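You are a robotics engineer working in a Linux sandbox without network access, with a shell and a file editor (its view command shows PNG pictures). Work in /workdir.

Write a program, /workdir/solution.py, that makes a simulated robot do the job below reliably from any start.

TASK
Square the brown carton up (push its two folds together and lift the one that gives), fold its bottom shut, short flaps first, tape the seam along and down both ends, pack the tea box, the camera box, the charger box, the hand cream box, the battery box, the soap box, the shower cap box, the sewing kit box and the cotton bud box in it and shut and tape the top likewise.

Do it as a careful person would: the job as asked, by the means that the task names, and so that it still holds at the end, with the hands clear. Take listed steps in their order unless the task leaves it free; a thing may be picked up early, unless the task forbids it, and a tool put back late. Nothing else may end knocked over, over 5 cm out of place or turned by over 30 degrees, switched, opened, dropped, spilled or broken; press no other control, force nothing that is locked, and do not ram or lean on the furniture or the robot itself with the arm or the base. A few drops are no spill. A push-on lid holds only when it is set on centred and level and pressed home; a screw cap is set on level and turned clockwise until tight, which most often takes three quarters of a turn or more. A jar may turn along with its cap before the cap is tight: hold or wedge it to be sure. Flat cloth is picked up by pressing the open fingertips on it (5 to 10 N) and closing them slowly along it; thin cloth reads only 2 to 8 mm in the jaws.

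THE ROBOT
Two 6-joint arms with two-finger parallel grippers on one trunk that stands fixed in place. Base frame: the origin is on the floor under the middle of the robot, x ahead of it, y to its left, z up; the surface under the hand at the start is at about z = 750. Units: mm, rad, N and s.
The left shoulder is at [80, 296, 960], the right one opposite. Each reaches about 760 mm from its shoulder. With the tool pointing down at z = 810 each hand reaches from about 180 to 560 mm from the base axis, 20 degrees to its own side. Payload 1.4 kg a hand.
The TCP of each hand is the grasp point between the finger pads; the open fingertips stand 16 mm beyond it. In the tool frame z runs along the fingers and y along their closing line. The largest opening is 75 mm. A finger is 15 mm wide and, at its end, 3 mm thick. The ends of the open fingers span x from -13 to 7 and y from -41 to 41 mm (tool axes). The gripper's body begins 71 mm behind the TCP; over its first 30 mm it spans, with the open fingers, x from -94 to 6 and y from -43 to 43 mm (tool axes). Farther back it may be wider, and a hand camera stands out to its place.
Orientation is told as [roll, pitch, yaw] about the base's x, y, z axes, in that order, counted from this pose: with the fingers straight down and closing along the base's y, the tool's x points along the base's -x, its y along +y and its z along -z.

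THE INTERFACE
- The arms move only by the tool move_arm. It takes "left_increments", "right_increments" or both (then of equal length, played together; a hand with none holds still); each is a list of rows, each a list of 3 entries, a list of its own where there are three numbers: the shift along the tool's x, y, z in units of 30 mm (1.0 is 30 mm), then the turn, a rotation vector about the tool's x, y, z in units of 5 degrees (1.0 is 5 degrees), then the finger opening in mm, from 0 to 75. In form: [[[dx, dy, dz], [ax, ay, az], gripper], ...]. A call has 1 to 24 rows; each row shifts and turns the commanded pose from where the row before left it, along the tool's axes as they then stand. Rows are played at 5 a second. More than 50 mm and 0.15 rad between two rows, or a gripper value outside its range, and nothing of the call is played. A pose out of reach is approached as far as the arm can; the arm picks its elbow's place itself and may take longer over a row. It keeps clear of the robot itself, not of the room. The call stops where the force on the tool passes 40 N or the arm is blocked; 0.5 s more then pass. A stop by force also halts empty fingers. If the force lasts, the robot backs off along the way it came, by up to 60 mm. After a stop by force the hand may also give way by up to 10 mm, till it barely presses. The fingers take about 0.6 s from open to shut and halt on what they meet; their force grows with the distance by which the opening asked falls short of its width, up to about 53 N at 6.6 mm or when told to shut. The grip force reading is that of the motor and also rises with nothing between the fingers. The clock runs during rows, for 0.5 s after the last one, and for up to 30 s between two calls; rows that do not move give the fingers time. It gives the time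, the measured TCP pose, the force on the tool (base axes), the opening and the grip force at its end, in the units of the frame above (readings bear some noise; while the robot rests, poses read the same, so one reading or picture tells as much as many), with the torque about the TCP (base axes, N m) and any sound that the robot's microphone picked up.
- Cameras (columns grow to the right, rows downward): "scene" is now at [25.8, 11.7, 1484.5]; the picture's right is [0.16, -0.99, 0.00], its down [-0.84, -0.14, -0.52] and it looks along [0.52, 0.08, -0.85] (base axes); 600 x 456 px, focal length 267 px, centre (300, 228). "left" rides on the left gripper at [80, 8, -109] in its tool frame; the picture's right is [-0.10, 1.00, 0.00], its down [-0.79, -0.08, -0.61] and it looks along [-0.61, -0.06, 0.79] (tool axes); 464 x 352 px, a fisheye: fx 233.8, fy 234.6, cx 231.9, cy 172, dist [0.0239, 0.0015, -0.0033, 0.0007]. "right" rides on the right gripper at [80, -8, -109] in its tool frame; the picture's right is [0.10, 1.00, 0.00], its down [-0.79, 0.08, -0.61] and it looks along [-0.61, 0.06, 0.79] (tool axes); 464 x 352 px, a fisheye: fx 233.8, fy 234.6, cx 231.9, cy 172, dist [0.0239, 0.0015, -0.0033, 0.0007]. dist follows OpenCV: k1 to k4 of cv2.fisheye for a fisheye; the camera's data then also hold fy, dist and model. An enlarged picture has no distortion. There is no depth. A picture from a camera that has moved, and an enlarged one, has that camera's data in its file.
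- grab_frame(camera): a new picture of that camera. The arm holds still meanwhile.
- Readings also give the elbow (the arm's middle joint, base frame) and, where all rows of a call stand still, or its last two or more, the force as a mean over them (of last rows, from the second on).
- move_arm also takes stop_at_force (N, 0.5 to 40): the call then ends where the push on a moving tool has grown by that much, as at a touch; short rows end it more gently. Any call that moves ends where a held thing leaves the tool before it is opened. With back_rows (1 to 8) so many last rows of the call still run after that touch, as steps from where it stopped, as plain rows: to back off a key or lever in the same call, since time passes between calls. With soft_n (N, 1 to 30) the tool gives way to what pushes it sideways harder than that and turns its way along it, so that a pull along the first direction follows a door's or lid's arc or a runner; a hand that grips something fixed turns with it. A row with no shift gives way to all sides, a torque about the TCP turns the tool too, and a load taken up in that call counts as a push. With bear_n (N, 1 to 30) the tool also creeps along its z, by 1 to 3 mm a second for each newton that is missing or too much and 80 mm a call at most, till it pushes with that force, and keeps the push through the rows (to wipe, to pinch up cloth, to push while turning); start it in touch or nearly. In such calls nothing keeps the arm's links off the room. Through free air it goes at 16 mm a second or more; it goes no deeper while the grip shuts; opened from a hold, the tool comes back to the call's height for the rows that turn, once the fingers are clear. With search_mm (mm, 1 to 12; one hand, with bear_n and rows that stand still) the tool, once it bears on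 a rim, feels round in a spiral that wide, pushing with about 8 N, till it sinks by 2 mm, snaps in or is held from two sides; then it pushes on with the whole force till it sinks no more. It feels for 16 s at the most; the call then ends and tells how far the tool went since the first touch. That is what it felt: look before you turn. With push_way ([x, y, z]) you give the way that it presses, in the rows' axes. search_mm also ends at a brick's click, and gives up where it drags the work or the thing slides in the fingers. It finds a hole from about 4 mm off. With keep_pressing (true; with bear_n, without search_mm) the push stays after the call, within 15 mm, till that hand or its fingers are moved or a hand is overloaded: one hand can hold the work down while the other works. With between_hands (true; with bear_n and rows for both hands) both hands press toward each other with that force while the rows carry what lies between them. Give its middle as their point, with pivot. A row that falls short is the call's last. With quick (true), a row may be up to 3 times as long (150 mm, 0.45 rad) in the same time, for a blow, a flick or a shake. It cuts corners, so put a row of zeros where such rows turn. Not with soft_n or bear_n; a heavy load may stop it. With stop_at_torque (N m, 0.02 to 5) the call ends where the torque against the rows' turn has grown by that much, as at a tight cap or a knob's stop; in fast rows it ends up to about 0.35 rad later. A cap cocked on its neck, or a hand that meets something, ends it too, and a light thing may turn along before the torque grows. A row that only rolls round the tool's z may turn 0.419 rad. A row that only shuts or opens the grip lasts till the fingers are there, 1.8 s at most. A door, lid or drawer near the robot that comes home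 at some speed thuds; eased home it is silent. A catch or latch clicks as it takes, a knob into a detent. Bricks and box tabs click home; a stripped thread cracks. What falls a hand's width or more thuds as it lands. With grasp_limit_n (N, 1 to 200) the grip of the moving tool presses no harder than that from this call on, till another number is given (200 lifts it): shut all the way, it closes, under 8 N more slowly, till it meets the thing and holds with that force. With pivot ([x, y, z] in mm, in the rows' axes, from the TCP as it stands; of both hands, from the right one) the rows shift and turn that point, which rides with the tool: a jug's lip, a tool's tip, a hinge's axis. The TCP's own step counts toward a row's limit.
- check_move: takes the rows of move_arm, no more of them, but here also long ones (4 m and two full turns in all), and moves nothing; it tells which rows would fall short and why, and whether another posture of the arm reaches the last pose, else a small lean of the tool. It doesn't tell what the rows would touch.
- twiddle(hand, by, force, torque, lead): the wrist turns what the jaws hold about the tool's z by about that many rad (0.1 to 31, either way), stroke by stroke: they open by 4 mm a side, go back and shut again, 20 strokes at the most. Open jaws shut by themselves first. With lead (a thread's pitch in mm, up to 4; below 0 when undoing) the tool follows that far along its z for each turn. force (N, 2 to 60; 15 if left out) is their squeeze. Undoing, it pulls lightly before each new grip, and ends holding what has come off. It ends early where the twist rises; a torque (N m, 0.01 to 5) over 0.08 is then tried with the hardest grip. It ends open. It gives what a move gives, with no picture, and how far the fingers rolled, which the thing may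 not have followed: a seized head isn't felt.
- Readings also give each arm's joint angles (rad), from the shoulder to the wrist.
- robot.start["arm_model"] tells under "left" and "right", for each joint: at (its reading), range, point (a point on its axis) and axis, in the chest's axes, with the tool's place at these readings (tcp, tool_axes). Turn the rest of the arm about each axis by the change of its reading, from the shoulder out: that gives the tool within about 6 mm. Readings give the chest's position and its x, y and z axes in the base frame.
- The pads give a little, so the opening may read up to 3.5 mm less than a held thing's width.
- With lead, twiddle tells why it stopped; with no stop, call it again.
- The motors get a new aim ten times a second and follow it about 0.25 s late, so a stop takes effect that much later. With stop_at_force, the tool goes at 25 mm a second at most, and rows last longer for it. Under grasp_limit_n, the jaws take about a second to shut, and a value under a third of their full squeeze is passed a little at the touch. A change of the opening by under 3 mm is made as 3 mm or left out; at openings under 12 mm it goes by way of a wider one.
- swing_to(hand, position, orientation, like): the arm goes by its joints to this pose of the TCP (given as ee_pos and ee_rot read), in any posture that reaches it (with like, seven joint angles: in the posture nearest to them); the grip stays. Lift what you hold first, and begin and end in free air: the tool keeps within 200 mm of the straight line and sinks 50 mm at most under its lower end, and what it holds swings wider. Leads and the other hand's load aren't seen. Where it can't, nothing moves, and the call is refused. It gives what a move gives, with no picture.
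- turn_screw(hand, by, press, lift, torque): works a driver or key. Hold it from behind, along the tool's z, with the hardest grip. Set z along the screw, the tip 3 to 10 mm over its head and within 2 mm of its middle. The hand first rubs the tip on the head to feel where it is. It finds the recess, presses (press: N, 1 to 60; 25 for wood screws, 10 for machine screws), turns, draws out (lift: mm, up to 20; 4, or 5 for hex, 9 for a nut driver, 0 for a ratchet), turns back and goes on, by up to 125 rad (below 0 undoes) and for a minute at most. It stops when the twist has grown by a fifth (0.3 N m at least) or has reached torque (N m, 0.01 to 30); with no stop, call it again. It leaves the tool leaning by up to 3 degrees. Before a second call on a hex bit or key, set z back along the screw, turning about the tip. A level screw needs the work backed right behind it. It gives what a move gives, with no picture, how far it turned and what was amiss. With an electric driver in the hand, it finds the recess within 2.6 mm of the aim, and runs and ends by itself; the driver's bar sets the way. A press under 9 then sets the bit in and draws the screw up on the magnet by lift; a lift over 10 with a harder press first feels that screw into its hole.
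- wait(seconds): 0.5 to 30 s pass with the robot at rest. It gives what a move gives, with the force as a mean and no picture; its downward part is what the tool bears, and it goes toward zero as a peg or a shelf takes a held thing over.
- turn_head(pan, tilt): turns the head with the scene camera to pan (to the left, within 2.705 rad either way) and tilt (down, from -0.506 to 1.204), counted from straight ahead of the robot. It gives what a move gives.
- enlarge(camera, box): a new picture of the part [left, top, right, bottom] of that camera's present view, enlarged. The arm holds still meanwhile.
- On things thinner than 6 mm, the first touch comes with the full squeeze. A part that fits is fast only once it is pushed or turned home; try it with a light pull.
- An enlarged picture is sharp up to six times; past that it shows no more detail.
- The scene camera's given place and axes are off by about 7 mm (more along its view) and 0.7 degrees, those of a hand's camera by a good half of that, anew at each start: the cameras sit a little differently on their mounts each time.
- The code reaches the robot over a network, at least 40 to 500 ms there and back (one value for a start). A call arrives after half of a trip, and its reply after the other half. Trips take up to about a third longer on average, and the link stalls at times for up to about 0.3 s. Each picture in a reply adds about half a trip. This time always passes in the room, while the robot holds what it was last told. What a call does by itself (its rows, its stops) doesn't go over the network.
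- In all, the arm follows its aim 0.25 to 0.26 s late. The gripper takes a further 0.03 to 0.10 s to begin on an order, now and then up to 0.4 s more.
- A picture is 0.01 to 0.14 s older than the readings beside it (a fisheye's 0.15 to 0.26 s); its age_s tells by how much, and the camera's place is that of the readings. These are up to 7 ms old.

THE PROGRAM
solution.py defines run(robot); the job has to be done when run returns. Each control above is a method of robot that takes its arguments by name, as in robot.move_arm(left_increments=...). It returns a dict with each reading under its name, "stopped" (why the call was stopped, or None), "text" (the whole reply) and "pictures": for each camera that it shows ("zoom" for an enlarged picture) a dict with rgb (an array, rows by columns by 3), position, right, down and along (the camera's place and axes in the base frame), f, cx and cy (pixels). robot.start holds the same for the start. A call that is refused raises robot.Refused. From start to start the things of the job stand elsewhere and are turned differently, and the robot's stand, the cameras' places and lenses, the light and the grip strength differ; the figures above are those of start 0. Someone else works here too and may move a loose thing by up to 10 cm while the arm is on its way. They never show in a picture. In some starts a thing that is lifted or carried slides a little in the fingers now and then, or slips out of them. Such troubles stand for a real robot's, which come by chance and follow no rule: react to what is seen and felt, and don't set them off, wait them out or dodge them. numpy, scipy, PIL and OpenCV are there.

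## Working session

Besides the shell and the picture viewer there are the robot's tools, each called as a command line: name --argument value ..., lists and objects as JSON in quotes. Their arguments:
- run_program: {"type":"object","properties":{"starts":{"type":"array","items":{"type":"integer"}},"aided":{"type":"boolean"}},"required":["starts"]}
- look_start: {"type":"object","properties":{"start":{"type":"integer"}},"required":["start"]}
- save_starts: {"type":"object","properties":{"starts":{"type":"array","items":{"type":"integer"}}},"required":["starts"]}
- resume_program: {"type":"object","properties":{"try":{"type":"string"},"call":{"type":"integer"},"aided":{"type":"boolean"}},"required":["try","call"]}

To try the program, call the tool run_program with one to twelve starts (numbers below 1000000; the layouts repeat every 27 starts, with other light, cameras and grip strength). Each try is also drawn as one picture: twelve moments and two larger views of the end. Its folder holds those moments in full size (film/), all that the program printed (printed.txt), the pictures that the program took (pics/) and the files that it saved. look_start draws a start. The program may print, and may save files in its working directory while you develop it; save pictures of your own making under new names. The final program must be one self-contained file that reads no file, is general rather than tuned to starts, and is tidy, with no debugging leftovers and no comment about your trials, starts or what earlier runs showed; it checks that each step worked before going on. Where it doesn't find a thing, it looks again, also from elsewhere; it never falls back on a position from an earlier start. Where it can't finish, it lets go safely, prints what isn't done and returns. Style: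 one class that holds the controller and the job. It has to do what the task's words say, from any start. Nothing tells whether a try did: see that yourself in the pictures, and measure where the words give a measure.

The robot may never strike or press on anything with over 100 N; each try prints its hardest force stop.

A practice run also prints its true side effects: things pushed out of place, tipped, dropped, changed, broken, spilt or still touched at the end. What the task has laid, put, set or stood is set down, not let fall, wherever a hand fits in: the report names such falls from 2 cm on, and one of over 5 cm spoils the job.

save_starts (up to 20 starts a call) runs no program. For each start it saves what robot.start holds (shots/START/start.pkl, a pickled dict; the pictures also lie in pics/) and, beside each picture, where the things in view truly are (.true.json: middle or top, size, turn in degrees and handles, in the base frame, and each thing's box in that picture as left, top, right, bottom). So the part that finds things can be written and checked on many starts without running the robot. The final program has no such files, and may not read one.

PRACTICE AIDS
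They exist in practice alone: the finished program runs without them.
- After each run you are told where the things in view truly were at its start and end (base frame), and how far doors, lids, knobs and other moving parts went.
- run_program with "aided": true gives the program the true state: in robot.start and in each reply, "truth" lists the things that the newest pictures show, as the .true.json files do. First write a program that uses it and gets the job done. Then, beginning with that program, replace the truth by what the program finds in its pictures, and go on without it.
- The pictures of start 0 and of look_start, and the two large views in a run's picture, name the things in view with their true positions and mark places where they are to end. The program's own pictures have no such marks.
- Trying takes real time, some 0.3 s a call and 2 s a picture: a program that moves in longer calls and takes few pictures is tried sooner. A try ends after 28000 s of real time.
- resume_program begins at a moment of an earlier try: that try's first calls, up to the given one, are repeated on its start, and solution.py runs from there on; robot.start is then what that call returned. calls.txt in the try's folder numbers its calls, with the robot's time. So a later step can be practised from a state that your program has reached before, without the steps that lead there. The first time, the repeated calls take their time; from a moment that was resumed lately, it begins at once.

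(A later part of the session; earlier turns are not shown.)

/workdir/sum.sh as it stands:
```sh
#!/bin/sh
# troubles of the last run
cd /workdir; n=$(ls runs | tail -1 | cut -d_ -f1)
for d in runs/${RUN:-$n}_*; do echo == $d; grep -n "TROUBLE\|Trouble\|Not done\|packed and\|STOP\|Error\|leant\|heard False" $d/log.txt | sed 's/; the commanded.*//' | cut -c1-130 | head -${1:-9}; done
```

run_program --starts '[1100,1101,1102,1103,1104,1105,1106,1107,1108,1109,1110,1117]'

```text
start 1100: the program ran to its end; ended at 1336 s after 707 calls; force stops 0; side effects: none; picture: runs/171_start1100/film.png
truly, at the start (base frame, mm): tea box middle [369.0, 317.0, 773.0], turned 101.0 degrees; brown carton inside top [425.0, -10.0, 838.0], turned -90.0 degrees; camera box middle [476.0, 261.0, 772.0], turned -2.0 degrees; charger box middle [333.0, 227.0, 767.0], turned 172.0 degrees; hand cream box middle [350.0, 153.0, 768.0], turned 178.0 degrees; battery box middle [676.0, 197.0, 764.0], turned 39.0 degrees; soap box middle [585.0, 326.0, 762.0], turned 136.0 degrees; shower cap box middle [690.0, 93.0, 762.0], turned -117.0 degrees; sewing kit box middle [689.0, -19.0, 760.0], turned -143.0 degrees; cotton bud box middle [696.0, -194.0, 761.0], turned 53.0 degrees; brown carton front bottom flap middle [376.0, -10.0, 752.0], turned to 0.0 degrees (shut 90.0, open 0.0); brown carton left bottom flap middle [380.0, 25.0, 759.0], turned to 0.0 degrees (shut 90.0, open 0.0); brown carton back bottom flap middle [376.0, -180.0, 762.0], turned to 0.0 degrees (shut 90.0, open 0.0); brown carton left wall middle [470.0, 25.0, 759.0], turned to 2.0 degrees (shut 90.0, open 0.0); brown carton back wall middle [470.0, -180.0, 762.0], turned to 178.0 degrees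 (shut 90.0, open 0.0); brown carton left top flap middle [560.0, 25.0, 759.0], turned to 0.0 degrees (shut 90.0, open 0.0)
truly, at the end (base frame, mm): brown carton middle [514.0, -102.0, 802.0], turned -58.0 degrees; brown carton back top flap middle [407.0, -176.0, 853.0], turned to 90.2 degrees (shut 90.0, open 0.0); brown carton back wall middle [370.0, -199.0, 802.0], turned to 92.2 degrees (shut 90.0, open 0.0); brown carton right top flap middle [483.0, -218.0, 849.0], turned to 90.0 degrees (shut 90.0, open 0.0); brown carton right wall middle [507.0, -254.0, 802.0], turned to 87.8 degrees (shut 90.0, open 0.0); brown carton front top flap middle [477.0, -125.0, 853.0], turned to 90.3 degrees (shut 90.0, open 0.0); brown carton left top flap middle [402.0, -83.0, 849.0], turned to 90.0 degrees (shut 90.0, open 0.0); blue tape gun middle [495.0, -412.0, 779.0], turned 2.0 degrees; brown carton left wall middle [377.0, -47.0, 802.0], turned to 87.8 degrees (shut 90.0, open 0.0)
truly, parts that move: brown carton front bottom flap turns from 90 (shut) to 0 (open) degrees: 0 at the start, -1.5 to 90.3 on the way, 90.1 at the end; brown carton left bottom flap turns from 90 (shut) to 0 (open) degrees: 0 at the start, -2.9 to 108.4 on the way, 89.7 at the end; brown carton back bottom flap turns from 90 (shut) to 0 (open) degrees: 0 at the start, -0.1 to 90.3 on the way, 90 at the end; brown carton left wall turns from 90 (shut) to 0 (open) degrees: 2 at the start, 2 to 120.1 on the way, 87.8 at the end; brown carton back wall turns from 90 (shut) to 0 (open) degrees: 178 at the start, 59.9 to 178 on the way, 92.2 at the end; brown carton left top flap turns from 90 (shut) to 0 (open) degrees: 0 at the start, -41.2 to 101.1 on the way, 90 at the end; brown carton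 back top flap turns from 90 (shut) to 0 (open) degrees: 0 at the start, -8.6 to 90.3 on the way, 90.2 at the end; brown carton front top flap turns from 90 (shut) to 0 (open) degrees: 0 at the start, -1.2 to 90.3 on the way, 90.3 at the end

start 1101: the program ran to its end; ended at 1237 s after 698 calls; force stops 0; side effects: none; picture: runs/171_start1101/film.png
truly, at the start (base frame, mm): brown carton middle [417.0, -58.0, 752.0], turned -82.0 degrees; tea box middle [387.0, 151.0, 773.0], turned 46.0 degrees; brown carton inside top [373.0, -65.0, 838.0], turned -82.0 degrees; camera box middle [353.0, 410.0, 772.0], turned -119.0 degrees; charger box middle [663.0, 209.0, 767.0], turned 72.0 degrees; hand cream box middle [324.0, 261.0, 768.0], turned -111.0 degrees; battery box middle [640.0, 33.0, 764.0], turned -81.0 degrees; soap box middle [537.0, 130.0, 762.0], turned -5.0 degrees; shower cap box middle [645.0, 117.0, 762.0], turned -38.0 degrees; sewing kit box middle [527.0, 242.0, 760.0], turned 43.0 degrees; cotton bud box middle [629.0, -47.0, 761.0], turned -16.0 degrees; brown carton front bottom flap middle [325.0, -72.0, 752.0], turned to 0.0 degrees (shut 90.0, open 0.0); brown carton left bottom flap middle [323.0, -36.0, 759.0], turned to 0.0 degrees (shut 90.0, open 0.0); brown carton back bottom flap middle [349.0, -240.0, 762.0], turned to 0.0 degrees (shut 90.0, open 0.0); brown carton left wall middle [412.0, -23.0, 759.0], turned to 2.0 degrees (shut 90.0, open 0.0); brown carton back wall middle [442.0, -226.0, 762.0], turned to 178.0 degrees (shut 90.0, open 0.0)
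truly, at the end (base frame, mm): brown carton middle [556.0, -118.0, 802.0], turned -60.0 degrees; brown carton back top flap middle [447.0, -189.0, 853.0], turned to 90.0 degrees (shut 90.0, open 0.0); brown carton back wall middle [409.0, -211.0, 802.0], turned to 92.2 degrees (shut 90.0, open 0.0); brown carton right top flap middle [521.0, -233.0, 849.0], turned to 90.0 degrees (shut 90.0, open 0.0); blue tape gun middle [466.0, -446.0, 779.0], turned 19.0 degrees; brown carton left top flap middle [444.0, -96.0, 849.0], turned to 90.0 degrees (shut 90.0, open 0.0); brown carton right wall middle [545.0, -269.0, 802.0], turned to 87.8 degrees (shut 90.0, open 0.0); brown carton front top flap middle [519.0, -139.0, 853.0], turned to 90.3 degrees (shut 90.0, open 0.0); brown carton left wall middle [421.0, -59.0, 802.0], turned to 87.8 degrees (shut 90.0, open 0.0)
truly, parts that move: brown carton front bottom flap turns from 90 (shut) to 0 (open) degrees: 0 at the start, -1.5 to 90 on the way, 89.9 at the end; brown carton left bottom flap turns from 90 (shut) to 0 (open) degrees: 0 at the start, -2.2 to 104.4 on the way, 89.7 at the end; brown carton back bottom flap turns from 90 (shut) to 0 (open) degrees: 0 at the start, -1.5 to 90.3 on the way, 90 at the end; brown carton left wall turns from 90 (shut) to 0 (open) degrees: 2 at the start, 2 to 123.1 on the way, 87.8 at the end; brown carton back wall turns from 90 (shut) to 0 (open) degrees: 178 at the start, 56.9 to 178 on the way, 92.2 at the end; brown carton back top flap turns from 90 (shut) to 0 (open) degrees: 0 at the start, -8.9 to 90 on the way, 90 at the end; brown carton left top flap turns from 90 (shut) to 0 (open) degrees: 0 at the start, -41.2 to 101.3 on the way, 90 at the end; brown carton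 front top flap turns from 90 (shut) to 0 (open) degrees: 0 at the start, -0.7 to 90.3 on the way, 90.3 at the end

start 1102: the program ran to its end; ended at 1218 s after 735 calls; force stops 0; side effects: none; picture: runs/171_start1102/film.png
truly, at the start (base frame, mm): brown carton middle [385.0, -122.0, 752.0], turned -80.0 degrees; tea box middle [367.0, 273.0, 773.0], turned -62.0 degrees; brown carton inside top [341.0, -129.0, 838.0], turned -80.0 degrees; camera box middle [404.0, 179.0, 772.0], turned -91.0 degrees; charger box middle [556.0, 131.0, 767.0], turned -167.0 degrees; hand cream box middle [624.0, 40.0, 768.0], turned -41.0 degrees; battery box middle [633.0, -158.0, 764.0], turned 13.0 degrees; soap box middle [508.0, 275.0, 762.0], turned 23.0 degrees; shower cap box middle [505.0, 48.0, 762.0], turned -38.0 degrees; sewing kit box middle [679.0, 161.0, 760.0], turned -157.0 degrees; cotton bud box middle [649.0, -322.0, 761.0], turned 80.0 degrees; brown carton left bottom flap middle [291.0, -102.0, 759.0], turned to 0.0 degrees (shut 90.0, open 0.0); brown carton front bottom flap middle [293.0, -137.0, 752.0], turned to 0.0 degrees (shut 90.0, open 0.0); brown carton left wall middle [379.0, -87.0, 759.0], turned to 2.0 degrees (shut 90.0, open 0.0); brown carton back bottom flap middle [321.0, -305.0, 762.0], turned to 0.0 degrees (shut 90.0, open 0.0); brown carton left top flap middle [468.0, -72.0, 759.0], turned to 0.0 degrees (shut 90.0, open 0.0)
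truly, at the end (base frame, mm): brown carton middle [482.0, -76.0, 802.0], turned -94.0 degrees; tea box middle [430.0, -23.0, 780.0], turned 86.0 degrees; camera box middle [430.0, -105.0, 779.0], turned -92.0 degrees; charger box middle [357.0, -104.0, 774.0], turned -94.0 degrees; battery box middle [431.0, -26.0, 817.0], turned -94.0 degrees; soap box middle [360.0, -29.0, 805.0], turned -93.0 degrees; shower cap box middle [427.0, -105.0, 814.0], turned -92.0 degrees; sewing kit box middle [354.0, -97.0, 800.0], turned 86.0 degrees; cotton bud box middle [587.0, 222.0, 761.0], turned 172.0 degrees; brown carton right top flap middle [386.0, -219.0, 884.0], turned to -36.2 degrees (shut 90.0, open 0.0); brown carton right wall middle [386.0, -194.0, 802.0], turned to 88.0 degrees (shut 90.0, open 0.0); brown carton back top flap middle [310.0, -69.0, 896.0], turned to 1.1 degrees (shut 90.0, open 0.0); brown carton left top flap middle [406.0, 82.0, 878.0], turned to -48.5 degrees (shut 90.0, open 0.0); brown carton front top flap middle [483.0, -76.0, 896.0], turned to -1.0 degrees (shut 90.0, open 0.0); brown carton right bottom flap middle [388.0, -150.0, 755.0], turned to 89.8 degrees (shut 90.0, open 0.0); brown carton back wall middle [309.0, -69.0, 802.0], turned to 92.0 degrees (shut 90.0, open 0.0)
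truly, parts that move: brown carton left bottom flap turns from 90 (shut) to 0 (open) degrees: 0 at the start, -2 to 106.4 on the way, 89.8 at the end; brown carton front bottom flap turns from 90 (shut) to 0 (open) degrees: 0 at the start, -1.5 to 90.3 on the way, 90.1 at the end; brown carton left wall turns from 90 (shut) to 0 (open) degrees: 2 at the start, 2 to 122.3 on the way, 88 at the end; brown carton back bottom flap turns from 90 (shut) to 0 (open) degrees: 0 at the start, 0 to 90.3 on the way, 90.1 at the end; brown carton left top flap turns from 90 (shut) to 0 (open) degrees: 0 at the start, -98.2 to 3.1 on the way, -48.5 at the end; brown carton back wall turns from 90 (shut) to 0 (open) degrees: 178 at the start, 57.7 to 178 on the way, 92 at the end; brown carton back top flap turns from 90 (shut) to 0 (open) degrees: 0 at the start, 0 to 1.1 on the way, 1.1 at the end; brown carton front top flap turns from 90 (shut) to 0 (open) degrees: 0 at the start, -1 to 0 on the way, -1 at the end

start 1103: the program ran to its end; ended at 1374 s after 670 calls; force stops 0; side effects: none; picture: runs/171_start1103/film.png
truly, at the start (base frame, mm): brown carton middle [365.0, -62.0, 752.0], turned -86.0 degrees; tea box middle [263.0, 210.0, 773.0], turned 19.0 degrees; brown carton inside top [321.0, -65.0, 838.0], turned -86.0 degrees; camera box middle [354.0, 284.0, 772.0], turned -94.0 degrees; charger box middle [435.0, 162.0, 767.0], turned 4.0 degrees; hand cream box middle [285.0, 132.0, 768.0], turned -176.0 degrees; battery box middle [565.0, 28.0, 764.0], turned 29.0 degrees; soap box middle [557.0, 275.0, 762.0], turned -168.0 degrees; shower cap box middle [457.0, 301.0, 762.0], turned -171.0 degrees; sewing kit box middle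 [356.0, 389.0, 760.0], turned -2.0 degrees; cotton bud box middle [569.0, -251.0, 761.0], turned -42.0 degrees; brown carton left bottom flap middle [273.0, -33.0, 759.0], turned to 0.0 degrees (shut 90.0, open 0.0); brown carton front bottom flap middle [272.0, -68.0, 752.0], turned to 0.0 degrees (shut 90.0, open 0.0); brown carton left wall middle [363.0, -27.0, 759.0], turned to 2.0 degrees (shut 90.0, open 0.0); brown carton back bottom flap middle [283.0, -237.0, 762.0], turned to 0.0 degrees (shut 90.0, open 0.0); brown carton back wall middle [376.0, -231.0, 762.0], turned to 178.0 degrees (shut 90.0, open 0.0)
truly, at the end (base frame, mm): brown carton middle [530.0, -124.0, 802.0], turned -63.0 degrees; brown carton back top flap middle [416.0, -187.0, 853.0], turned to 90.2 degrees (shut 90.0, open 0.0); brown carton back wall middle [377.0, -206.0, 802.0], turned to 91.9 degrees (shut 90.0, open 0.0); brown carton right top flap middle [488.0, -236.0, 849.0], turned to 90.0 degrees (shut 90.0, open 0.0); blue tape gun middle [396.0, -422.0, 779.0], turned -4.0 degrees; brown carton right wall middle [508.0, -274.0, 802.0], turned to 88.1 degrees (shut 90.0, open 0.0); brown carton front top flap middle [492.0, -143.0, 853.0], turned to 90.3 degrees (shut 90.0, open 0.0); brown carton left top flap middle [420.0, -94.0, 849.0], turned to 90.0 degrees (shut 90.0, open 0.0); brown carton left wall middle [399.0, -56.0, 802.0], turned to 88.1 degrees (shut 90.0, open 0.0)
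truly, parts that move: brown carton left bottom flap turns from 90 (shut) to 0 (open) degrees: 0 at the start, -2.9 to 116.6 on the way, 89.7 at the end; brown carton front bottom flap turns from 90 (shut) to 0 (open) degrees: 0 at the start, -1.5 to 90.3 on the way, 90 at the end; brown carton left wall turns from 90 (shut) to 0 (open) degrees: 2 at the start, 2 to 122.1 on the way, 88.1 at the end; brown carton back bottom flap turns from 90 (shut) to 0 (open) degrees: 0 at the start, -1.5 to 90.3 on the way, 90 at the end; brown carton back wall turns from 90 (shut) to 0 (open) degrees: 178 at the start, 57.9 to 178 on the way, 91.9 at the end; brown carton back top flap turns from 90 (shut) to 0 (open) degrees: 0 at the start, -10.9 to 90.2 on the way, 90.2 at the end; brown carton left top flap turns from 90 (shut) to 0 (open) degrees: 0 at the start, -38.7 to 93 on the way, 90 at the end; brown carton front top flap turns from 90 (shut) to 0 (open) degrees: 0 at the start, -0.1 to 90.3 on the way, 90.3 at the end

start 1104: the program ran to its end; ended at 1646 s after 901 calls; force stops 0; side effects: none; picture: runs/171_start1104/film.png
truly, at the start (base frame, mm): tea box middle [413.0, 332.0, 773.0], turned 5.0 degrees; brown carton inside top [393.0, 41.0, 838.0], turned -93.0 degrees; camera box middle [359.0, 435.0, 772.0], turned 169.0 degrees; charger box middle [443.0, 225.0, 767.0], turned -83.0 degrees; hand cream box middle [557.0, 316.0, 768.0], turned -51.0 degrees; battery box middle [664.0, 123.0, 764.0], turned 40.0 degrees; soap box middle [354.0, 220.0, 762.0], turned -152.0 degrees; shower cap box middle [543.0, 217.0, 762.0], turned -125.0 degrees; sewing kit box middle [630.0, 225.0, 760.0], turned -39.0 degrees; cotton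 bud box middle [670.0, 32.0, 761.0], turned 120.0 degrees; brown carton back bottom flap middle [336.0, -126.0, 762.0], turned to 0.0 degrees (shut 90.0, open 0.0); brown carton front bottom flap middle [344.0, 44.0, 752.0], turned to 0.0 degrees (shut 90.0, open 0.0); brown carton left bottom flap middle [350.0, 79.0, 759.0], turned to 0.0 degrees (shut 90.0, open 0.0); brown carton back wall middle [430.0, -130.0, 762.0], turned to 178.0 degrees (shut 90.0, open 0.0); brown carton left wall middle [440.0, 74.0, 759.0], turned to 2.0 degrees (shut 90.0, open 0.0); brown carton back top flap middle [524.0, -135.0, 762.0], turned to 0.0 degrees (shut 90.0, open 0.0)
truly, at the end (base frame, mm): brown carton middle [526.0, -101.0, 802.0], turned -58.0 degrees; brown carton back top flap middle [418.0, -174.0, 853.0], turned to 90.2 degrees (shut 90.0, open 0.0); brown carton back wall middle [382.0, -197.0, 802.0], turned to 91.5 degrees (shut 90.0, open 0.0); brown carton right top flap middle [495.0, -216.0, 849.0], turned to 90.0 degrees (shut 90.0, open 0.0); brown carton right wall middle [519.0, -252.0, 802.0], turned to 88.5 degrees (shut 90.0, open 0.0); brown carton left top flap middle [412.0, -82.0, 849.0], turned to 90.0 degrees (shut 90.0, open 0.0); brown carton front top flap middle [490.0, -124.0, 853.0], turned to 90.3 degrees (shut 90.0, open 0.0); blue tape gun middle [516.0, -331.0, 779.0], turned 20.0 degrees; brown carton left wall middle [388.0, -46.0, 802.0], turned to 88.5 degrees (shut 90.0, open 0.0)
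truly, parts that move: brown carton back bottom flap turns from 90 (shut) to 0 (open) degrees: 0 at the start, 0 to 90.3 on the way, 90 at the end; brown carton front bottom flap turns from 90 (shut) to 0 (open) degrees: 0 at the start, -1.5 to 90.3 on the way, 90.1 at the end; brown carton left bottom flap turns from 90 (shut) to 0 (open) degrees: 0 at the start, -2.2 to 106.5 on the way, 89.7 at the end; brown carton back wall turns from 90 (shut) to 0 (open) degrees: 178 at the start, 55.3 to 178 on the way, 91.5 at the end; brown carton left wall turns from 90 (shut) to 0 (open) degrees: 2 at the start, 2 to 124.7 on the way, 88.5 at the end; brown carton back top flap turns from 90 (shut) to 0 (open) degrees: 0 at the start, -7.1 to 90.3 on the way, 90.2 at the end; brown carton left top flap turns from 90 (shut) to 0 (open) degrees: 0 at the start, -38.7 to 101.1 on the way, 90 at the end; brown carton front top flap turns from 90 (shut) to 0 (open) degrees: 0 at the start, -0.6 to 90.3 on the way, 90.3 at the end

start 1105: the program ran to its end; ended at 1223 s after 688 calls; force stops 0; side effects: none; picture: runs/171_start1105/film.png
truly, at the start (base frame, mm): brown carton middle [330.0, 36.0, 752.0], turned -92.0 degrees; tea box middle [360.0, 404.0, 773.0], turned 20.0 degrees; brown carton inside top [285.0, 37.0, 838.0], turned -92.0 degrees; camera box middle [540.0, 139.0, 772.0], turned 159.0 degrees; charger box middle [299.0, 236.0, 767.0], turned 112.0 degrees; hand cream box middle [437.0, 200.0, 768.0], turned -50.0 degrees; battery box middle [600.0, -40.0, 764.0], turned 23.0 degrees; soap box middle [502.0, 405.0, 762.0], turned -55.0 degrees; shower cap box middle [542.0, 232.0, 762.0], turned -24.0 degrees; sewing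 kit box middle [462.0, 317.0, 760.0], turned -41.0 degrees; cotton bud box middle [544.0, -159.0, 761.0], turned 104.0 degrees; brown carton back bottom flap middle [231.0, -131.0, 762.0], turned to 0.0 degrees (shut 90.0, open 0.0); brown carton back wall middle [325.0, -134.0, 762.0], turned to 178.0 degrees (shut 90.0, open 0.0); brown carton front bottom flap middle [236.0, 38.0, 752.0], turned to 0.0 degrees (shut 90.0, open 0.0); brown carton left bottom flap middle [241.0, 73.0, 759.0], turned to 0.0 degrees (shut 90.0, open 0.0); brown carton left wall middle [331.0, 71.0, 759.0], turned to 2.0 degrees (shut 90.0, open 0.0)
truly, at the end (base frame, mm): brown carton middle [531.0, -71.0, 802.0], turned -58.0 degrees; blue tape gun middle [402.0, -338.0, 779.0], turned 10.0 degrees; brown carton back top flap middle [424.0, -145.0, 853.0], turned to 90.2 degrees (shut 90.0, open 0.0); brown carton back wall middle [387.0, -168.0, 802.0], turned to 92.3 degrees (shut 90.0, open 0.0); brown carton right top flap middle [499.0, -187.0, 849.0], turned to 90.0 degrees (shut 90.0, open 0.0); brown carton right wall middle [523.0, -223.0, 802.0], turned to 87.7 degrees (shut 90.0, open 0.0); brown carton front top flap middle [494.0, -93.0, 853.0], turned to 90.3 degrees (shut 90.0, open 0.0); brown carton left top flap middle [419.0, -52.0, 849.0], turned to 90.0 degrees (shut 90.0, open 0.0); brown carton left wall middle [395.0, -16.0, 802.0], turned to 87.7 degrees (shut 90.0, open 0.0)
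truly, parts that move: brown carton back bottom flap turns from 90 (shut) to 0 (open) degrees: 0 at the start, -0.1 to 90.3 on the way, 90 at the end; brown carton back wall turns from 90 (shut) to 0 (open) degrees: 178 at the start, 58.2 to 178 on the way, 92.3 at the end; brown carton front bottom flap turns from 90 (shut) to 0 (open) degrees: 0 at the start, -2.6 to 90.3 on the way, 90 at the end; brown carton left bottom flap turns from 90 (shut) to 0 (open) degrees: 0 at the start, -3 to 103.3 on the way, 89.7 at the end; brown carton left wall turns from 90 (shut) to 0 (open) degrees: 2 at the start, 2 to 121.8 on the way, 87.7 at the end; brown carton back top flap turns from 90 (shut) to 0 (open) degrees: 0 at the start, -7 to 90.3 on the way, 90.2 at the end; brown carton left top flap turns from 90 (shut) to 0 (open) degrees: 0 at the start, -50.8 to 101.1 on the way, 90 at the end; brown carton front top flap turns from 90 (shut) to 0 (open) degrees: 0 at the start, -0.8 to 90.3 on the way, 90.3 at the end

start 1106: the program ran to its end; ended at 1583 s after 892 calls; force stops 1, the hardest at 40 N; side effects: none; picture: runs/171_start1106/film.png
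truly, at the start (base frame, mm): tea box middle [595.0, 316.0, 773.0], turned -145.0 degrees; brown carton inside top [448.0, -107.0, 838.0], turned -85.0 degrees; camera box middle [490.0, 209.0, 772.0], turned -94.0 degrees; charger box middle [465.0, 292.0, 767.0], turned -3.0 degrees; hand cream box middle [517.0, 127.0, 768.0], turned 164.0 degrees; battery box middle [672.0, 154.0, 764.0], turned -59.0 degrees; soap box middle [418.0, 131.0, 762.0], turned 0.0 degrees; shower cap box middle [706.0, -89.0, 762.0], turned -38.0 degrees; sewing kit box middle [613.0, 62.0, 760.0], turned -128.0 degrees; cotton bud box middle [713.0, -225.0, 761.0], turned 88.0 degrees; brown carton front bottom flap middle [399.0, -111.0, 752.0], turned to 0.0 degrees (shut 90.0, open 0.0); brown carton left bottom flap middle [400.0, -76.0, 759.0], turned to 0.0 degrees (shut 90.0, open 0.0); brown carton back bottom flap middle [414.0, -280.0, 762.0], turned to 0.0 degrees (shut 90.0, open 0.0); brown carton left wall middle [490.0, -68.0, 759.0], turned to 2.0 degrees (shut 90.0, open 0.0); brown carton back wall middle [508.0, -272.0, 762.0], turned to 178.0 degrees (shut 90.0, open 0.0); brown carton left top flap middle [579.0, -60.0, 759.0], turned to 0.0 degrees (shut 90.0, open 0.0)
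truly, at the end (base frame, mm): brown carton middle [523.0, -100.0, 802.0], turned -57.0 degrees; brown carton back top flap middle [417.0, -176.0, 853.0], turned to 90.2 degrees (shut 90.0, open 0.0); brown carton back wall middle [381.0, -199.0, 802.0], turned to 92.2 degrees (shut 90.0, open 0.0); brown carton right top flap middle [494.0, -216.0, 849.0], turned to 90.0 degrees (shut 90.0, open 0.0); brown carton right wall middle [519.0, -252.0, 802.0], turned to 87.8 degrees (shut 90.0, open 0.0); brown carton left top flap middle [411.0, -83.0, 849.0], turned to 90.0 degrees (shut 90.0, open 0.0); brown carton front top flap middle [487.0, -123.0, 853.0], turned to 90.3 degrees (shut 90.0, open 0.0); brown carton left wall middle [386.0, -47.0, 802.0], turned to 87.8 degrees (shut 90.0, open 0.0); blue tape gun middle [598.0, -479.0, 779.0], turned 15.0 degrees
truly, parts that move: brown carton front bottom flap turns from 90 (shut) to 0 (open) degrees: 0 at the start, -1.5 to 90.3 on the way, 90 at the end; brown carton left bottom flap turns from 90 (shut) to 0 (open) degrees: 0 at the start, -3 to 103.5 on the way, 89.7 at the end; brown carton back bottom flap turns from 90 (shut) to 0 (open) degrees: 0 at the start, -0.2 to 90.3 on the way, 90 at the end; brown carton left wall turns from 90 (shut) to 0 (open) degrees: 2 at the start, 2 to 121.3 on the way, 87.8 at the end; brown carton back wall turns from 90 (shut) to 0 (open) degrees: 178 at the start, 58.7 to 178 on the way, 92.2 at the end; brown carton left top flap turns from 90 (shut) to 0 (open) degrees: 0 at the start, -42.4 to 99.2 on the way, 90 at the end; brown carton back top flap turns from 90 (shut) to 0 (open) degrees: 0 at the start, -7.9 to 90.3 on the way, 90.2 at the end; brown carton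 front top flap turns from 90 (shut) to 0 (open) degrees: 0 at the start, -1.1 to 90.3 on the way, 90.3 at the end

start 1107: the program ran to its end; ended at 398 s after 241 calls; force stops 0; side effects: none; picture: runs/171_start1107/film.png
truly, at the start (base frame, mm): brown carton middle [375.0, -38.0, 752.0], turned -78.0 degrees; tea box middle [364.0, 145.0, 773.0], turned -100.0 degrees; brown carton inside top [331.0, -47.0, 838.0], turned -78.0 degrees; camera box middle [471.0, 197.0, 772.0], turned -64.0 degrees; charger box middle [549.0, 111.0, 767.0], turned 169.0 degrees; hand cream box middle [350.0, 265.0, 768.0], turned 124.0 degrees; battery box middle [646.0, 132.0, 764.0], turned 36.0 degrees; soap box middle [647.0, 229.0, 762.0], turned 177.0 degrees; shower cap box middle [362.0, 346.0, 762.0], turned -168.0 degrees; sewing kit box middle [495.0, 290.0, 760.0], turned 75.0 degrees; cotton bud box middle [628.0, -119.0, 761.0], turned -148.0 degrees; brown carton front bottom flap middle [283.0, -57.0, 752.0], turned to 0.0 degrees (shut 90.0, open 0.0); brown carton left bottom flap middle [279.0, -22.0, 759.0], turned to 0.0 degrees (shut 90.0, open 0.0); brown carton left wall middle [367.0, -4.0, 759.0], turned to 2.0 degrees (shut 90.0, open 0.0); brown carton back bottom flap middle [317.0, -223.0, 762.0], turned to 0.0 degrees (shut 90.0, open 0.0); brown carton back wall middle [409.0, -205.0, 762.0], turned to 178.0 degrees (shut 90.0, open 0.0)
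truly, at the end (base frame, mm): brown carton middle [374.0, -57.0, 752.0], turned -88.0 degrees; tea box middle [579.0, 369.0, 773.0], turned 9.0 degrees; brown carton inside top [329.0, -59.0, 838.0], turned -88.0 degrees; camera box middle [550.0, 466.0, 772.0], turned 20.0 degrees; charger box middle [362.0, 464.0, 767.0], turned -151.0 degrees; hand cream box middle [350.0, 265.0, 768.0], turned 124.0 degrees; battery box middle [456.0, 401.0, 764.0], turned 19.0 degrees; soap box middle [647.0, 229.0, 762.0], turned 177.0 degrees; shower cap box middle [362.0, 346.0, 762.0], turned -168.0 degrees; sewing kit box middle [495.0, 290.0, 760.0], turned 75.0 degrees; cotton bud box middle [677.0, 385.0, 761.0], turned -173.0 degrees; brown carton back bottom flap middle [282.0, -132.0, 910.0], turned to -0.3 degrees (shut 90.0, open 0.0); brown carton back wall middle [376.0, -129.0, 909.0], turned to 115.1 degrees (shut 90.0, open 0.0); brown carton right bottom flap middle [289.0, -218.0, 830.0], turned to -0.0 degrees (shut 90.0, open 0.0); brown carton right wall middle [379.0, -215.0, 830.0], turned to 64.9 degrees (shut 90.0, open 0.0); brown carton back top flap middle [470.0, -126.0, 909.0], turned to 0.3 degrees (shut 90.0, open 0.0)
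truly, parts that move: brown carton front bottom flap turns from 90 (shut) to 0 (open) degrees: 0 at the start, 0 to 0.9 on the way, 0.9 at the end; brown carton left bottom flap turns from 90 (shut) to 0 (open) degrees: 0 at the start, -0.5 to 0 on the way, -0.4 at the end; brown carton left wall turns from 90 (shut) to 0 (open) degrees: 2 at the start, 2 to 120.9 on the way, 64.9 at the end; brown carton back bottom flap turns from 90 (shut) to 0 (open) degrees: 0 at the start, -1.3 to 1.3 on the way, -0.3 at the end; brown carton back wall turns from 90 (shut) to 0 (open) degrees: 178 at the start, 59.1 to 178 on the way, 115.1 at the end; brown carton back top flap turns from 90 (shut) to 0 (open) degrees: 0 at the start, 0 to 0.3 on the way, 0.3 at the end; brown carton left top flap turns from 90 (shut) to 0 (open) degrees: 0 at the start, 0 to 0 on the way, 0 at the end; brown carton front top flap turns from 90 (shut) to 0 (open) degrees: 0 at the start, 0 to 0 on the way, 0 at the end

start 1108: the program ran to its end; ended at 1405 s after 767 calls; force stops 0; side effects: none; picture: runs/171_start1108/film.png
truly, at the start (base frame, mm): tea box middle [409.0, 318.0, 773.0], turned -147.0 degrees; brown carton inside top [425.0, -60.0, 838.0], turned -90.0 degrees; camera box middle [517.0, 304.0, 772.0], turned 94.0 degrees; charger box middle [616.0, 211.0, 767.0], turned -134.0 degrees; hand cream box middle [540.0, 130.0, 768.0], turned -87.0 degrees; battery box middle [711.0, -104.0, 764.0], turned -3.0 degrees; soap box middle [449.0, 214.0, 762.0], turned 11.0 degrees; shower cap box middle [713.0, 95.0, 762.0], turned -14.0 degrees; sewing kit box middle [340.0, 221.0, 760.0], turned 140.0 degrees; cotton bud box middle [660.0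, -239.0, 761.0], turned 65.0 degrees; brown carton back bottom flap middle [376.0, -230.0, 762.0], turned to 0.0 degrees (shut 90.0, open 0.0); brown carton front bottom flap middle [376.0, -60.0, 752.0], turned to 0.0 degrees (shut 90.0, open 0.0); brown carton left bottom flap middle [380.0, -25.0, 759.0], turned to 0.0 degrees (shut 90.0, open 0.0); brown carton back wall middle [470.0, -230.0, 762.0], turned to 178.0 degrees (shut 90.0, open 0.0); brown carton left wall middle [470.0, -25.0, 759.0], turned to 2.0 degrees (shut 90.0, open 0.0); brown carton back top flap middle [564.0, -230.0, 762.0], turned to 0.0 degrees (shut 90.0, open 0.0)
truly, at the end (base frame, mm): brown carton middle [519.0, -91.0, 802.0], turned -57.0 degrees; brown carton back top flap middle [413.0, -169.0, 853.0], turned to 89.7 degrees (shut 90.0, open 0.0); brown carton back wall middle [377.0, -192.0, 802.0], turned to 92.2 degrees (shut 90.0, open 0.0); brown carton right top flap middle [490.0, -208.0, 849.0], turned to 90.0 degrees (shut 90.0, open 0.0); brown carton right wall middle [515.0, -244.0, 802.0], turned to 87.8 degrees (shut 90.0, open 0.0); brown carton front top flap middle [483.0, -115.0, 853.0], turned to 90.3 degrees (shut 90.0, open 0.0); brown carton left top flap middle [406.0, -75.0, 849.0], turned to 90.0 degrees (shut 90.0, open 0.0); blue tape gun middle [488.0, -463.0, 779.0], turned 2.0 degrees; brown carton left wall middle [381.0, -40.0, 802.0], turned to 87.8 degrees (shut 90.0, open 0.0)
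truly, parts that move: brown carton back bottom flap turns from 90 (shut) to 0 (open) degrees: 0 at the start, 0 to 90.3 on the way, 90 at the end; brown carton front bottom flap turns from 90 (shut) to 0 (open) degrees: 0 at the start, -1.5 to 89.9 on the way, 89.9 at the end; brown carton left bottom flap turns from 90 (shut) to 0 (open) degrees: 0 at the start, -2.5 to 106.8 on the way, 89.7 at the end; brown carton back wall turns from 90 (shut) to 0 (open) degrees: 178 at the start, 59.1 to 178 on the way, 92.2 at the end; brown carton left wall turns from 90 (shut) to 0 (open) degrees: 2 at the start, 2 to 120.9 on the way, 87.8 at the end; brown carton back top flap turns from 90 (shut) to 0 (open) degrees: 0 at the start, -8.3 to 89.8 on the way, 89.7 at the end; brown carton left top flap turns from 90 (shut) to 0 (open) degrees: 0 at the start, -40.7 to 101.1 on the way, 90 at the end; brown carton front top flap turns from 90 (shut) to 0 (open) degrees: 0 at the start, -0.6 to 90.3 on the way, 90.3 at the end

start 1109: the program ran to its end; ended at 1509 s after 785 calls; force stops 0; side effects: none; picture: runs/171_start1109/film.png
truly, at the start (base frame, mm): tea box middle [472.0, 274.0, 773.0], turned 117.0 degrees; brown carton inside top [455.0, -137.0, 838.0], turned -83.0 degrees; camera box middle [668.0, 70.0, 772.0], turned 149.0 degrees; charger box middle [589.0, 296.0, 767.0], turned -136.0 degrees; hand cream box middle [507.0, 61.0, 768.0], turned 39.0 degrees; battery box middle [697.0, -161.0, 764.0], turned -80.0 degrees; soap box middle [404.0, 134.0, 762.0], turned -99.0 degrees; shower cap box middle [693.0, -30.0, 762.0], turned 91.0 degrees; sewing kit box middle [715.0, 159.0, 760.0], turned 148.0 degrees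; cotton bud box middle [731.0, -290.0, 761.0], turned -51.0 degrees; brown carton left bottom flap middle [406.0, -108.0, 759.0], turned to 0.0 degrees (shut 90.0, open 0.0); brown carton front bottom flap middle [406.0, -143.0, 752.0], turned to 0.0 degrees (shut 90.0, open 0.0); brown carton back bottom flap middle [428.0, -311.0, 762.0], turned to 0.0 degrees (shut 90.0, open 0.0); brown carton left wall middle [495.0, -96.0, 759.0], turned to 2.0 degrees (shut 90.0, open 0.0); brown carton back wall middle [521.0, -300.0, 762.0], turned to 178.0 degrees (shut 90.0, open 0.0); brown carton left top flap middle [584.0, -85.0, 759.0], turned to 0.0 degrees (shut 90.0, open 0.0)
truly, at the end (base frame, mm): brown carton middle [541.0, -112.0, 802.0], turned -60.0 degrees; brown carton back top flap middle [431.0, -182.0, 853.0], turned to 89.8 degrees (shut 90.0, open 0.0); brown carton back wall middle [393.0, -204.0, 802.0], turned to 91.8 degrees (shut 90.0, open 0.0); brown carton right top flap middle [506.0, -226.0, 849.0], turned to 90.0 degrees (shut 90.0, open 0.0); brown carton right wall middle [528.0, -263.0, 802.0], turned to 88.2 degrees (shut 90.0, open 0.0); brown carton left top flap middle [429.0, -89.0, 849.0], turned to 90.0 degrees (shut 90.0, open 0.0); brown carton front top flap middle [504.0, -134.0, 853.0], turned to 90.3 degrees (shut 90.0, open 0.0); brown carton left wall middle [406.0, -53.0, 802.0], turned to 88.2 degrees (shut 90.0, open 0.0); blue tape gun middle [579.0, -488.0, 779.0], turned 20.0 degrees
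truly, parts that move: brown carton left bottom flap turns from 90 (shut) to 0 (open) degrees: 0 at the start, -2.4 to 101.1 on the way, 89.7 at the end; brown carton front bottom flap turns from 90 (shut) to 0 (open) degrees: 0 at the start, -1.5 to 90 on the way, 90 at the end; brown carton back bottom flap turns from 90 (shut) to 0 (open) degrees: 0 at the start, -1 to 90.3 on the way, 90 at the end; brown carton left wall turns from 90 (shut) to 0 (open) degrees: 2 at the start, 2 to 120.4 on the way, 88.2 at the end; brown carton back wall turns from 90 (shut) to 0 (open) degrees: 178 at the start, 59.6 to 178 on the way, 91.8 at the end; brown carton left top flap turns from 90 (shut) to 0 (open) degrees: 0 at the start, -40.5 to 98.7 on the way, 90 at the end; brown carton front top flap turns from 90 (shut) to 0 (open) degrees: 0 at the start, -0.9 to 90.3 on the way, 90.3 at the end; brown carton back top flap turns from 90 (shut) to 0 (open) degrees: 0 at the start, -8.2 to 89.8 on the way, 89.8 at the end

start 1110: the program ran to its end; ended at 1350 s after 731 calls; force stops 0; side effects: none; picture: runs/171_start1110/film.png
truly, at the start (base frame, mm): tea box middle [505.0, 286.0, 773.0], turned -179.0 degrees; brown carton inside top [412.0, -114.0, 838.0], turned -102.0 degrees; camera box middle [460.0, 153.0, 772.0], turned 124.0 degrees; charger box middle [417.0, 258.0, 767.0], turned 179.0 degrees; hand cream box middle [543.0, 70.0, 768.0], turned -103.0 degrees; battery box middle [681.0, -39.0, 764.0], turned -83.0 degrees; soap box middle [344.0, 119.0, 762.0], turned -110.0 degrees; shower cap box middle [693.0, 108.0, 762.0], turned -89.0 degrees; sewing kit box middle [451.0, 63.0, 760.0], turned -100.0 degrees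; cotton bud box middle [677.0, -156.0, 761.0], turned -143.0 degrees; brown carton left bottom flap middle [375.0, -71.0, 759.0], turned to 0.0 degrees (shut 90.0, open 0.0); brown carton front bottom flap middle [364.0, -104.0, 752.0], turned to 0.0 degrees (shut 90.0, open 0.0); brown carton left wall middle [463.0, -89.0, 759.0], turned to 2.0 degrees (shut 90.0, open 0.0); brown carton back bottom flap middle [329.0, -270.0, 762.0], turned to 0.0 degrees (shut 90.0, open 0.0); brown carton back wall middle [421.0, -290.0, 762.0], turned to 178.0 degrees (shut 90.0, open 0.0); brown carton left top flap middle [551.0, -108.0, 759.0], turned to 0.0 degrees (shut 90.0, open 0.0)
truly, at the end (base frame, mm): brown carton middle [522.0, -93.0, 802.0], turned -56.0 degrees; brown carton back top flap middle [416.0, -170.0, 853.0], turned to 90.2 degrees (shut 90.0, open 0.0); brown carton back wall middle [380.0, -194.0, 802.0], turned to 92.1 degrees (shut 90.0, open 0.0); brown carton right top flap middle [493.0, -210.0, 849.0], turned to 90.0 degrees (shut 90.0, open 0.0); brown carton right wall middle [518.0, -245.0, 802.0], turned to 87.9 degrees (shut 90.0, open 0.0); brown carton left top flap middle [409.0, -77.0, 849.0], turned to 90.0 degrees (shut 90.0, open 0.0); brown carton front top flap middle [486.0, -117.0, 853.0], turned to 90.3 degrees (shut 90.0, open 0.0); brown carton left wall middle [383.0, -42.0, 802.0], turned to 87.9 degrees (shut 90.0, open 0.0); blue tape gun middle [524.0, -482.0, 779.0], turned -18.0 degrees
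truly, parts that move: brown carton left bottom flap turns from 90 (shut) to 0 (open) degrees: 0 at the start, -2.1 to 102.7 on the way, 89.7 at the end; brown carton front bottom flap turns from 90 (shut) to 0 (open) degrees: 0 at the start, -1.5 to 90.3 on the way, 90 at the end; brown carton left wall turns from 90 (shut) to 0 (open) degrees: 2 at the start, 2 to 122.3 on the way, 87.9 at the end; brown carton back bottom flap turns from 90 (shut) to 0 (open) degrees: 0 at the start, 0 to 90.3 on the way, 90 at the end; brown carton back wall turns from 90 (shut) to 0 (open) degrees: 178 at the start, 57.7 to 178 on the way, 92.1 at the end; brown carton left top flap turns from 90 (shut) to 0 (open) degrees: 0 at the start, -40.6 to 101.1 on the way, 90 at the end; brown carton back top flap turns from 90 (shut) to 0 (open) degrees: 0 at the start, -7.9 to 90.3 on the way, 90.2 at the end; brown carton right bottom flap turns from 90 (shut) to 0 (open) degrees: -0 at the start, -0 to 90 on the way, 89.7 at the end

start 1117: the program ran to its end; ended at 1666 s after 818 calls; force stops 2, the hardest at 40 N; side effects: none; picture: runs/171_start1117/film.png
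truly, at the start (base frame, mm): tea box middle [403.0, 135.0, 773.0], turned 112.0 degrees; brown carton inside top [482.0, -99.0, 838.0], turned -107.0 degrees; camera box middle [529.0, 211.0, 772.0], turned -148.0 degrees; charger box middle [496.0, 83.0, 767.0], turned -84.0 degrees; hand cream box middle [636.0, 192.0, 768.0], turned 23.0 degrees; battery box middle [759.0, -95.0, 764.0], turned -129.0 degrees; soap box middle [411.0, 292.0, 762.0], turned 92.0 degrees; shower cap box middle [617.0, 82.0, 762.0], turned 98.0 degrees; sewing kit box middle [697.0, 114.0, 760.0], turned -166.0 degrees; cotton bud box middle [735.0, -188.0, 761.0], turned 53.0 degrees; brown carton back bottom flap middle [386.0, -247.0, 762.0], turned to 0.0 degrees (shut 90.0, open 0.0); brown carton front bottom flap middle [434.0, -84.0, 752.0], turned to 0.0 degrees (shut 90.0, open 0.0); brown carton left bottom flap middle [448.0, -52.0, 759.0], turned to 0.0 degrees (shut 90.0, open 0.0); brown carton back wall middle [476.0, -274.0, 762.0], turned to 178.0 degrees (shut 90.0, open 0.0); brown carton left wall middle [534.0, -78.0, 759.0], turned to 2.0 degrees (shut 90.0, open 0.0); brown carton back top flap middle [566.0, -301.0, 762.0], turned to 0.0 degrees (shut 90.0, open 0.0)
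truly, at the end (base frame, mm): brown carton middle [526.0, -108.0, 802.0], turned -59.0 degrees; brown carton back top flap middle [418.0, -180.0, 853.0], turned to 89.8 degrees (shut 90.0, open 0.0); brown carton back wall middle [381.0, -203.0, 802.0], turned to 92.0 degrees (shut 90.0, open 0.0); brown carton right top flap middle [493.0, -223.0, 849.0], turned to 90.0 degrees (shut 90.0, open 0.0); brown carton right wall middle [517.0, -260.0, 802.0], turned to 88.0 degrees (shut 90.0, open 0.0); brown carton left top flap middle [414.0, -87.0, 849.0], turned to 90.0 degrees (shut 90.0, open 0.0); brown carton front top flap middle [489.0, -130.0, 853.0], turned to 90.3 degrees (shut 90.0, open 0.0); brown carton left wall middle [390.0, -51.0, 802.0], turned to 88.0 degrees (shut 90.0, open 0.0)
truly, parts that move: brown carton back bottom flap turns from 90 (shut) to 0 (open) degrees: 0 at the start, -0.5 to 90.3 on the way, 90 at the end; brown carton front bottom flap turns from 90 (shut) to 0 (open) degrees: 0 at the start, -1.5 to 90 on the way, 90 at the end; brown carton left bottom flap turns from 90 (shut) to 0 (open) degrees: 0 at the start, -2.1 to 107 on the way, 89.7 at the end; brown carton back wall turns from 90 (shut) to 0 (open) degrees: 178 at the start, 58.2 to 178 on the way, 92 at the end; brown carton left wall turns from 90 (shut) to 0 (open) degrees: 2 at the start, 2 to 121.8 on the way, 88 at the end; brown carton back top flap turns from 90 (shut) to 0 (open) degrees: 0 at the start, -7.4 to 89.8 on the way, 89.8 at the end; brown carton left top flap turns from 90 (shut) to 0 (open) degrees: 0 at the start, -40.1 to 101.1 on the way, 90 at the end; brown carton front top flap turns from 90 (shut) to 0 (open) degrees: 0 at the start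, -1.1 to 90.3 on the way, 90.3 at the end
```

```bash
cd /workdir; RUN=171 ./sum.sh; tail -32 runs/171_start1107/log.txt | cut -c1-160; tail -42 runs/171_start1102/log.txt | cut -c1-160
```

```text
== runs/171_start1100
133:The carton is packed and taped.
== runs/171_start1101
133:The carton is packed and taped.
== runs/171_start1102
102:TROUBLE 564 pack:2249 put_in:2218 move:690 leg:746
103:Trouble: the left hand cannot reach [ 360. -101.  821.]
114:TROUBLE 633 pack:2249 put_in:2218 move:690 leg:746
115:Trouble: the left hand cannot reach [360. -99. 838.]
122:TROUBLE 668 pack:2249 put_in:2218 move:690 leg:746
123:Trouble: the left hand cannot reach [361. -98. 840.]
128:TROUBLE 702 pack:2249 put_in:2218 move:690 leg:746
129:Trouble: the left hand cannot reach [ 363. -101.  844.]
132:Not done: packing the boxes, shutting and taping the top.
== runs/171_start1103
133:The carton is packed and taped.
== runs/171_start1104
51:237 tape heard False covered 0.99
52:TROUBLE 237 <lambda>:2296 close:1778 tape:1739
53:Trouble: the tape does not cover the seam and both ends
68:TEXT 287 the left forearm leant on something, up to 8 N
70:TEXT 288 the left forearm leant on something, up to 16 N
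71:TEXT 289 the left forearm leant on something, up to 17 N
74:305 tape heard False covered 1.00
75:TROUBLE 305 <lambda>:2296 close:1778 tape:1739
76:Trouble: the tape does not cover the seam and both ends
== runs/171_start1105
41:TEXT 223 the right forearm leant on something, up to 7 N
48:STOP 253 stopped in row 6 (right hand): the held thing left the tool
137:The carton is packed and taped.
== runs/171_start1106
30:TROUBLE 205 clear_work_area:2129 shift_box:2114 put:2088
31:Trouble: the cotton bud box rests on something
44:STOP 282 stopped in row 5 (right hand): the force on the tool passed its limit at 40 N (the readings are from after the
56:TEXT 343 the right forearm leant on something, up to 4 N
164:The carton is packed and taped.
== runs/171_start1107
34:TROUBLE 174 <lambda>:2296 close:1769 erect:1388 stand_up:1358 check_pinch:1345
35:Trouble: the left hand does not hold its flap
40:TROUBLE 188 <lambda>:2296 close:1769 erect:1388 stand_up:1356 move:698 play:799 halt:804
41:Trouble: a hand could not get there
46:TROUBLE 203 <lambda>:2296 close:1769 erect:1388 stand_up:1356 move:698 play:799 halt:804
47:Trouble: a hand could not get there
53:TROUBLE 216 <lambda>:2296 close:1769 erect:1388 stand_up:1356 move:698 play:799 halt:804
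54:Trouble: a hand could not get there
55:TEXT 222 the left forearm leant on something, up to 6 N
== runs/171_start1108
136:The carton is packed and taped.
== runs/171_start1109
149:The carton is packed and taped.
== runs/171_start1110
142:The carton is packed and taped.
== runs/171_start1117
34:STOP 219 stopped in row 5 (right hand): the force on the tool passed its limit at 40 N (the readings are from after the
73:STOP 394 stopped in row 2 (left hand): the force on the tool passed its limit at 40 N (the readings are from after the 
74:TROUBLE 394 pack:2245 shift_box:2114 put:2084 lower:2047 move:698 play:789 halt:804
75:Trouble: stopped in row 2 (left hand): the force on the tool passed its limit at 40 N (the readings are from after the stop)
148:The carton is packed and taped.
--ck 140 cleared t 221.2
143 carton 392 -124 12 2 L q=0.84 
149 carton 480 -152 2 2 L q=0.79 
154 carton 493 -160 1 2 L q=0.77 
164 lifted 16.0
170 carton 487 -115 3 71 L q=0.89 
--ck 170 lying t 282.8
TROUBLE 174 <lambda>:2296 close:1769 erect:1388 stand_up:1358 check_pinch:1345
Trouble: the left hand does not hold its flap
TEXT 180 left hand out of reach, approached as far as the arm can: row 6 (row 6: the arm would meet the robot's body; short by 6.0 mm and 0.0 rad)
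184 carton 489 -111 -19 35 -5 5 1 -1 L q=0.95 
TEXT 187 left hand out of reach, approached as far as the arm can: row 2 (row 2: the arm would meet the robot's body; short by 15.0 mm and 0.035 rad)
TEXT 188 left hand out of reach, approached as far as the arm can: row 1 (row 1: the arm would meet the robot's body; short by 37.0 mm and 0.07 rad)
TROUBLE 188 <lambda>:2296 close:1769 erect:1388 stand_up:1356 move:698 play:799 halt:804
Trouble: a hand could not get there
198 carton 489 -111 -19 35 -5 4 1 0 L q=0.94 
199 carton 489 -111 -19 35 -5 4 0 0 L q=0.94 
TEXT 202 left hand out of reach, approached as far as the arm can: row 2 (row 2: the arm would meet the robot's body; short by 13.0 mm and 0.035 rad)
TEXT 203 left hand out of reach, approached as far as the arm can: row 1 (row 1: the arm would meet the robot's body; short by 34.0 mm and 0.07 rad)
TROUBLE 203 <lambda>:2296 close:1769 erect:1388 stand_up:1356 move:698 play:799 halt:804
Trouble: a hand could not get there
TEXT 209 left hand out of reach, approached as far as the arm can: row 2 (row 2: the arm would meet the robot's body; short by 28.0 mm and 0.017 rad)
210 carton 489 -111 -19 35 -4 5 0 -1 L q=0.94 
211 carton 489 -111 -19 35 -5 4 0 0 L q=0.93 
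TEXT 215 left hand out of reach, approached as far as the arm can: row 2 (row 2: the arm would meet the robot's body; short by 17.0 mm and 0.052 rad)
TEXT 216 left hand out of reach, approached as far as the arm can: row 1 (row 1: the arm would meet the robot's body; short by 39.0 mm and 0.087 rad)
TROUBLE 216 <lambda>:2296 close:1769 erect:1388 stand_up:1356 move:698 play:799 halt:804
Trouble: a hand could not get there
TEXT 222 the left forearm leant on something, up to 6 N
227 gun [ 407. -592.] 31 m=0.83 None
240 gun [ 523. -377.] 3 m=0.83 None
Not done: shutting and taping the bottom, turning the carton over, packing the boxes, shutting and taping the top.
    err pick [-3. -1. -4.] op 44.0
505 carton 398 -75 -2 90 -47 -32 1 -2 S q=0.93 
l tip=[-38. -42. -44.] err=[3. 0. 3.] op=44.0 
518 showe l grasp c=2 pitch=58 at=[369. 382. 762.] d=[ 2.  5. -4.],1 sc=1.5 None
    err put [2. 1. 5.] op 40.8
532 showe l grasp c=6 pitch=76 at=[578. 388. 762.] d=[ 3. -1.  1.],-0 sc=1.8 None
539 carton 398 -75 -3 90 -47 -32 2 -3 S q=0.94 
l tip=[ 34.  36. -31.] err=[3. 1. 2.] op=40.8 
552 sewin l grasp c=19 pitch=72 at=[620. 287. 760.] d=[ 3.  2. -1.],0 sc=2.3 None
    err pick [ 1. -0.  5.] op 61.6
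560 carton 398 -75 -3 90 -47 -32 2 -2 S q=0.93 
TROUBLE 564 pack:2249 put_in:2218 move:690 leg:746
Trouble: the left hand cannot reach [ 360. -101.  821.]
577 carton 399 -75 -3 90 -47 -32 2 -2 S q=0.92 
584 carton 399 -75 -3 90 -47 -32 2 -2 S q=0.92 
587 sewin l grasp c=1 pitch=66 at=[621. 287. 760.] d=[ 5.  5. -0.],-0 sc=2.3 None
601 sewin l grasp c=6 pitch=76 at=[578. 388. 760.] d=[ 2. -2. -1.],1 sc=2.4 None
608 carton 398 -75 -3 90 -47 -32 2 -2 S q=0.93 
l tip=[ 27. -44. -45.] err=[-0.  1.  4.] op=39.2 
621 cotto l grasp c=6 pitch=76 at=[582. 211. 761.] d=[0. 3. 2.],0 sc=1.8 None
    err pick [2. 0. 4.] op 62.0
    err pick [-2. -0. -4.] op 38.8
629 carton 398 -75 -2 90 -47 -32 2 -2 S q=0.94 
TROUBLE 633 pack:2249 put_in:2218 move:690 leg:746
Trouble: the left hand cannot reach [360. -99. 838.]
646 carton 398 -75 -3 90 -47 -32 2 -2 S q=0.93 
653 carton 398 -75 -2 90 -47 -32 1 -2 S q=0.93 
656 cotto l grasp c=6 pitch=76 at=[583. 212. 761.] d=[1. 4. 3.],-1 sc=1.8 None
    err pick [ 1. -1.  5.] op 63.2
    err pick [-3.  0. -4.] op 39.2
664 carton 398 -75 -3 90 -47 -32 2 -3 S q=0.94 
TROUBLE 668 pack:2249 put_in:2218 move:690 leg:746
Trouble: the left hand cannot reach [361. -98. 840.]
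681 carton 398 -75 -3 90 -47 -32 2 -2 S q=0.95 
688 carton 398 -75 -2 90 -47 -32 1 -2 S q=0.95 
691 cotto l grasp c=6 pitch=76 at=[587. 215. 761.] d=[-0.  4.  2.],-0 sc=1.8 None
698 carton 398 -75 -3 90 -47 -32 2 -2 S q=0.93 
TROUBLE 702 pack:2249 put_in:2218 move:690 leg:746
Trouble: the left hand cannot reach [ 363. -101.  844.]
716 gun [ 348. -649.] 20 m=0.83 None
728 gun [ 449. -519.] 8 m=0.83 None
Not done: packing the boxes, shutting and taping the top.
```

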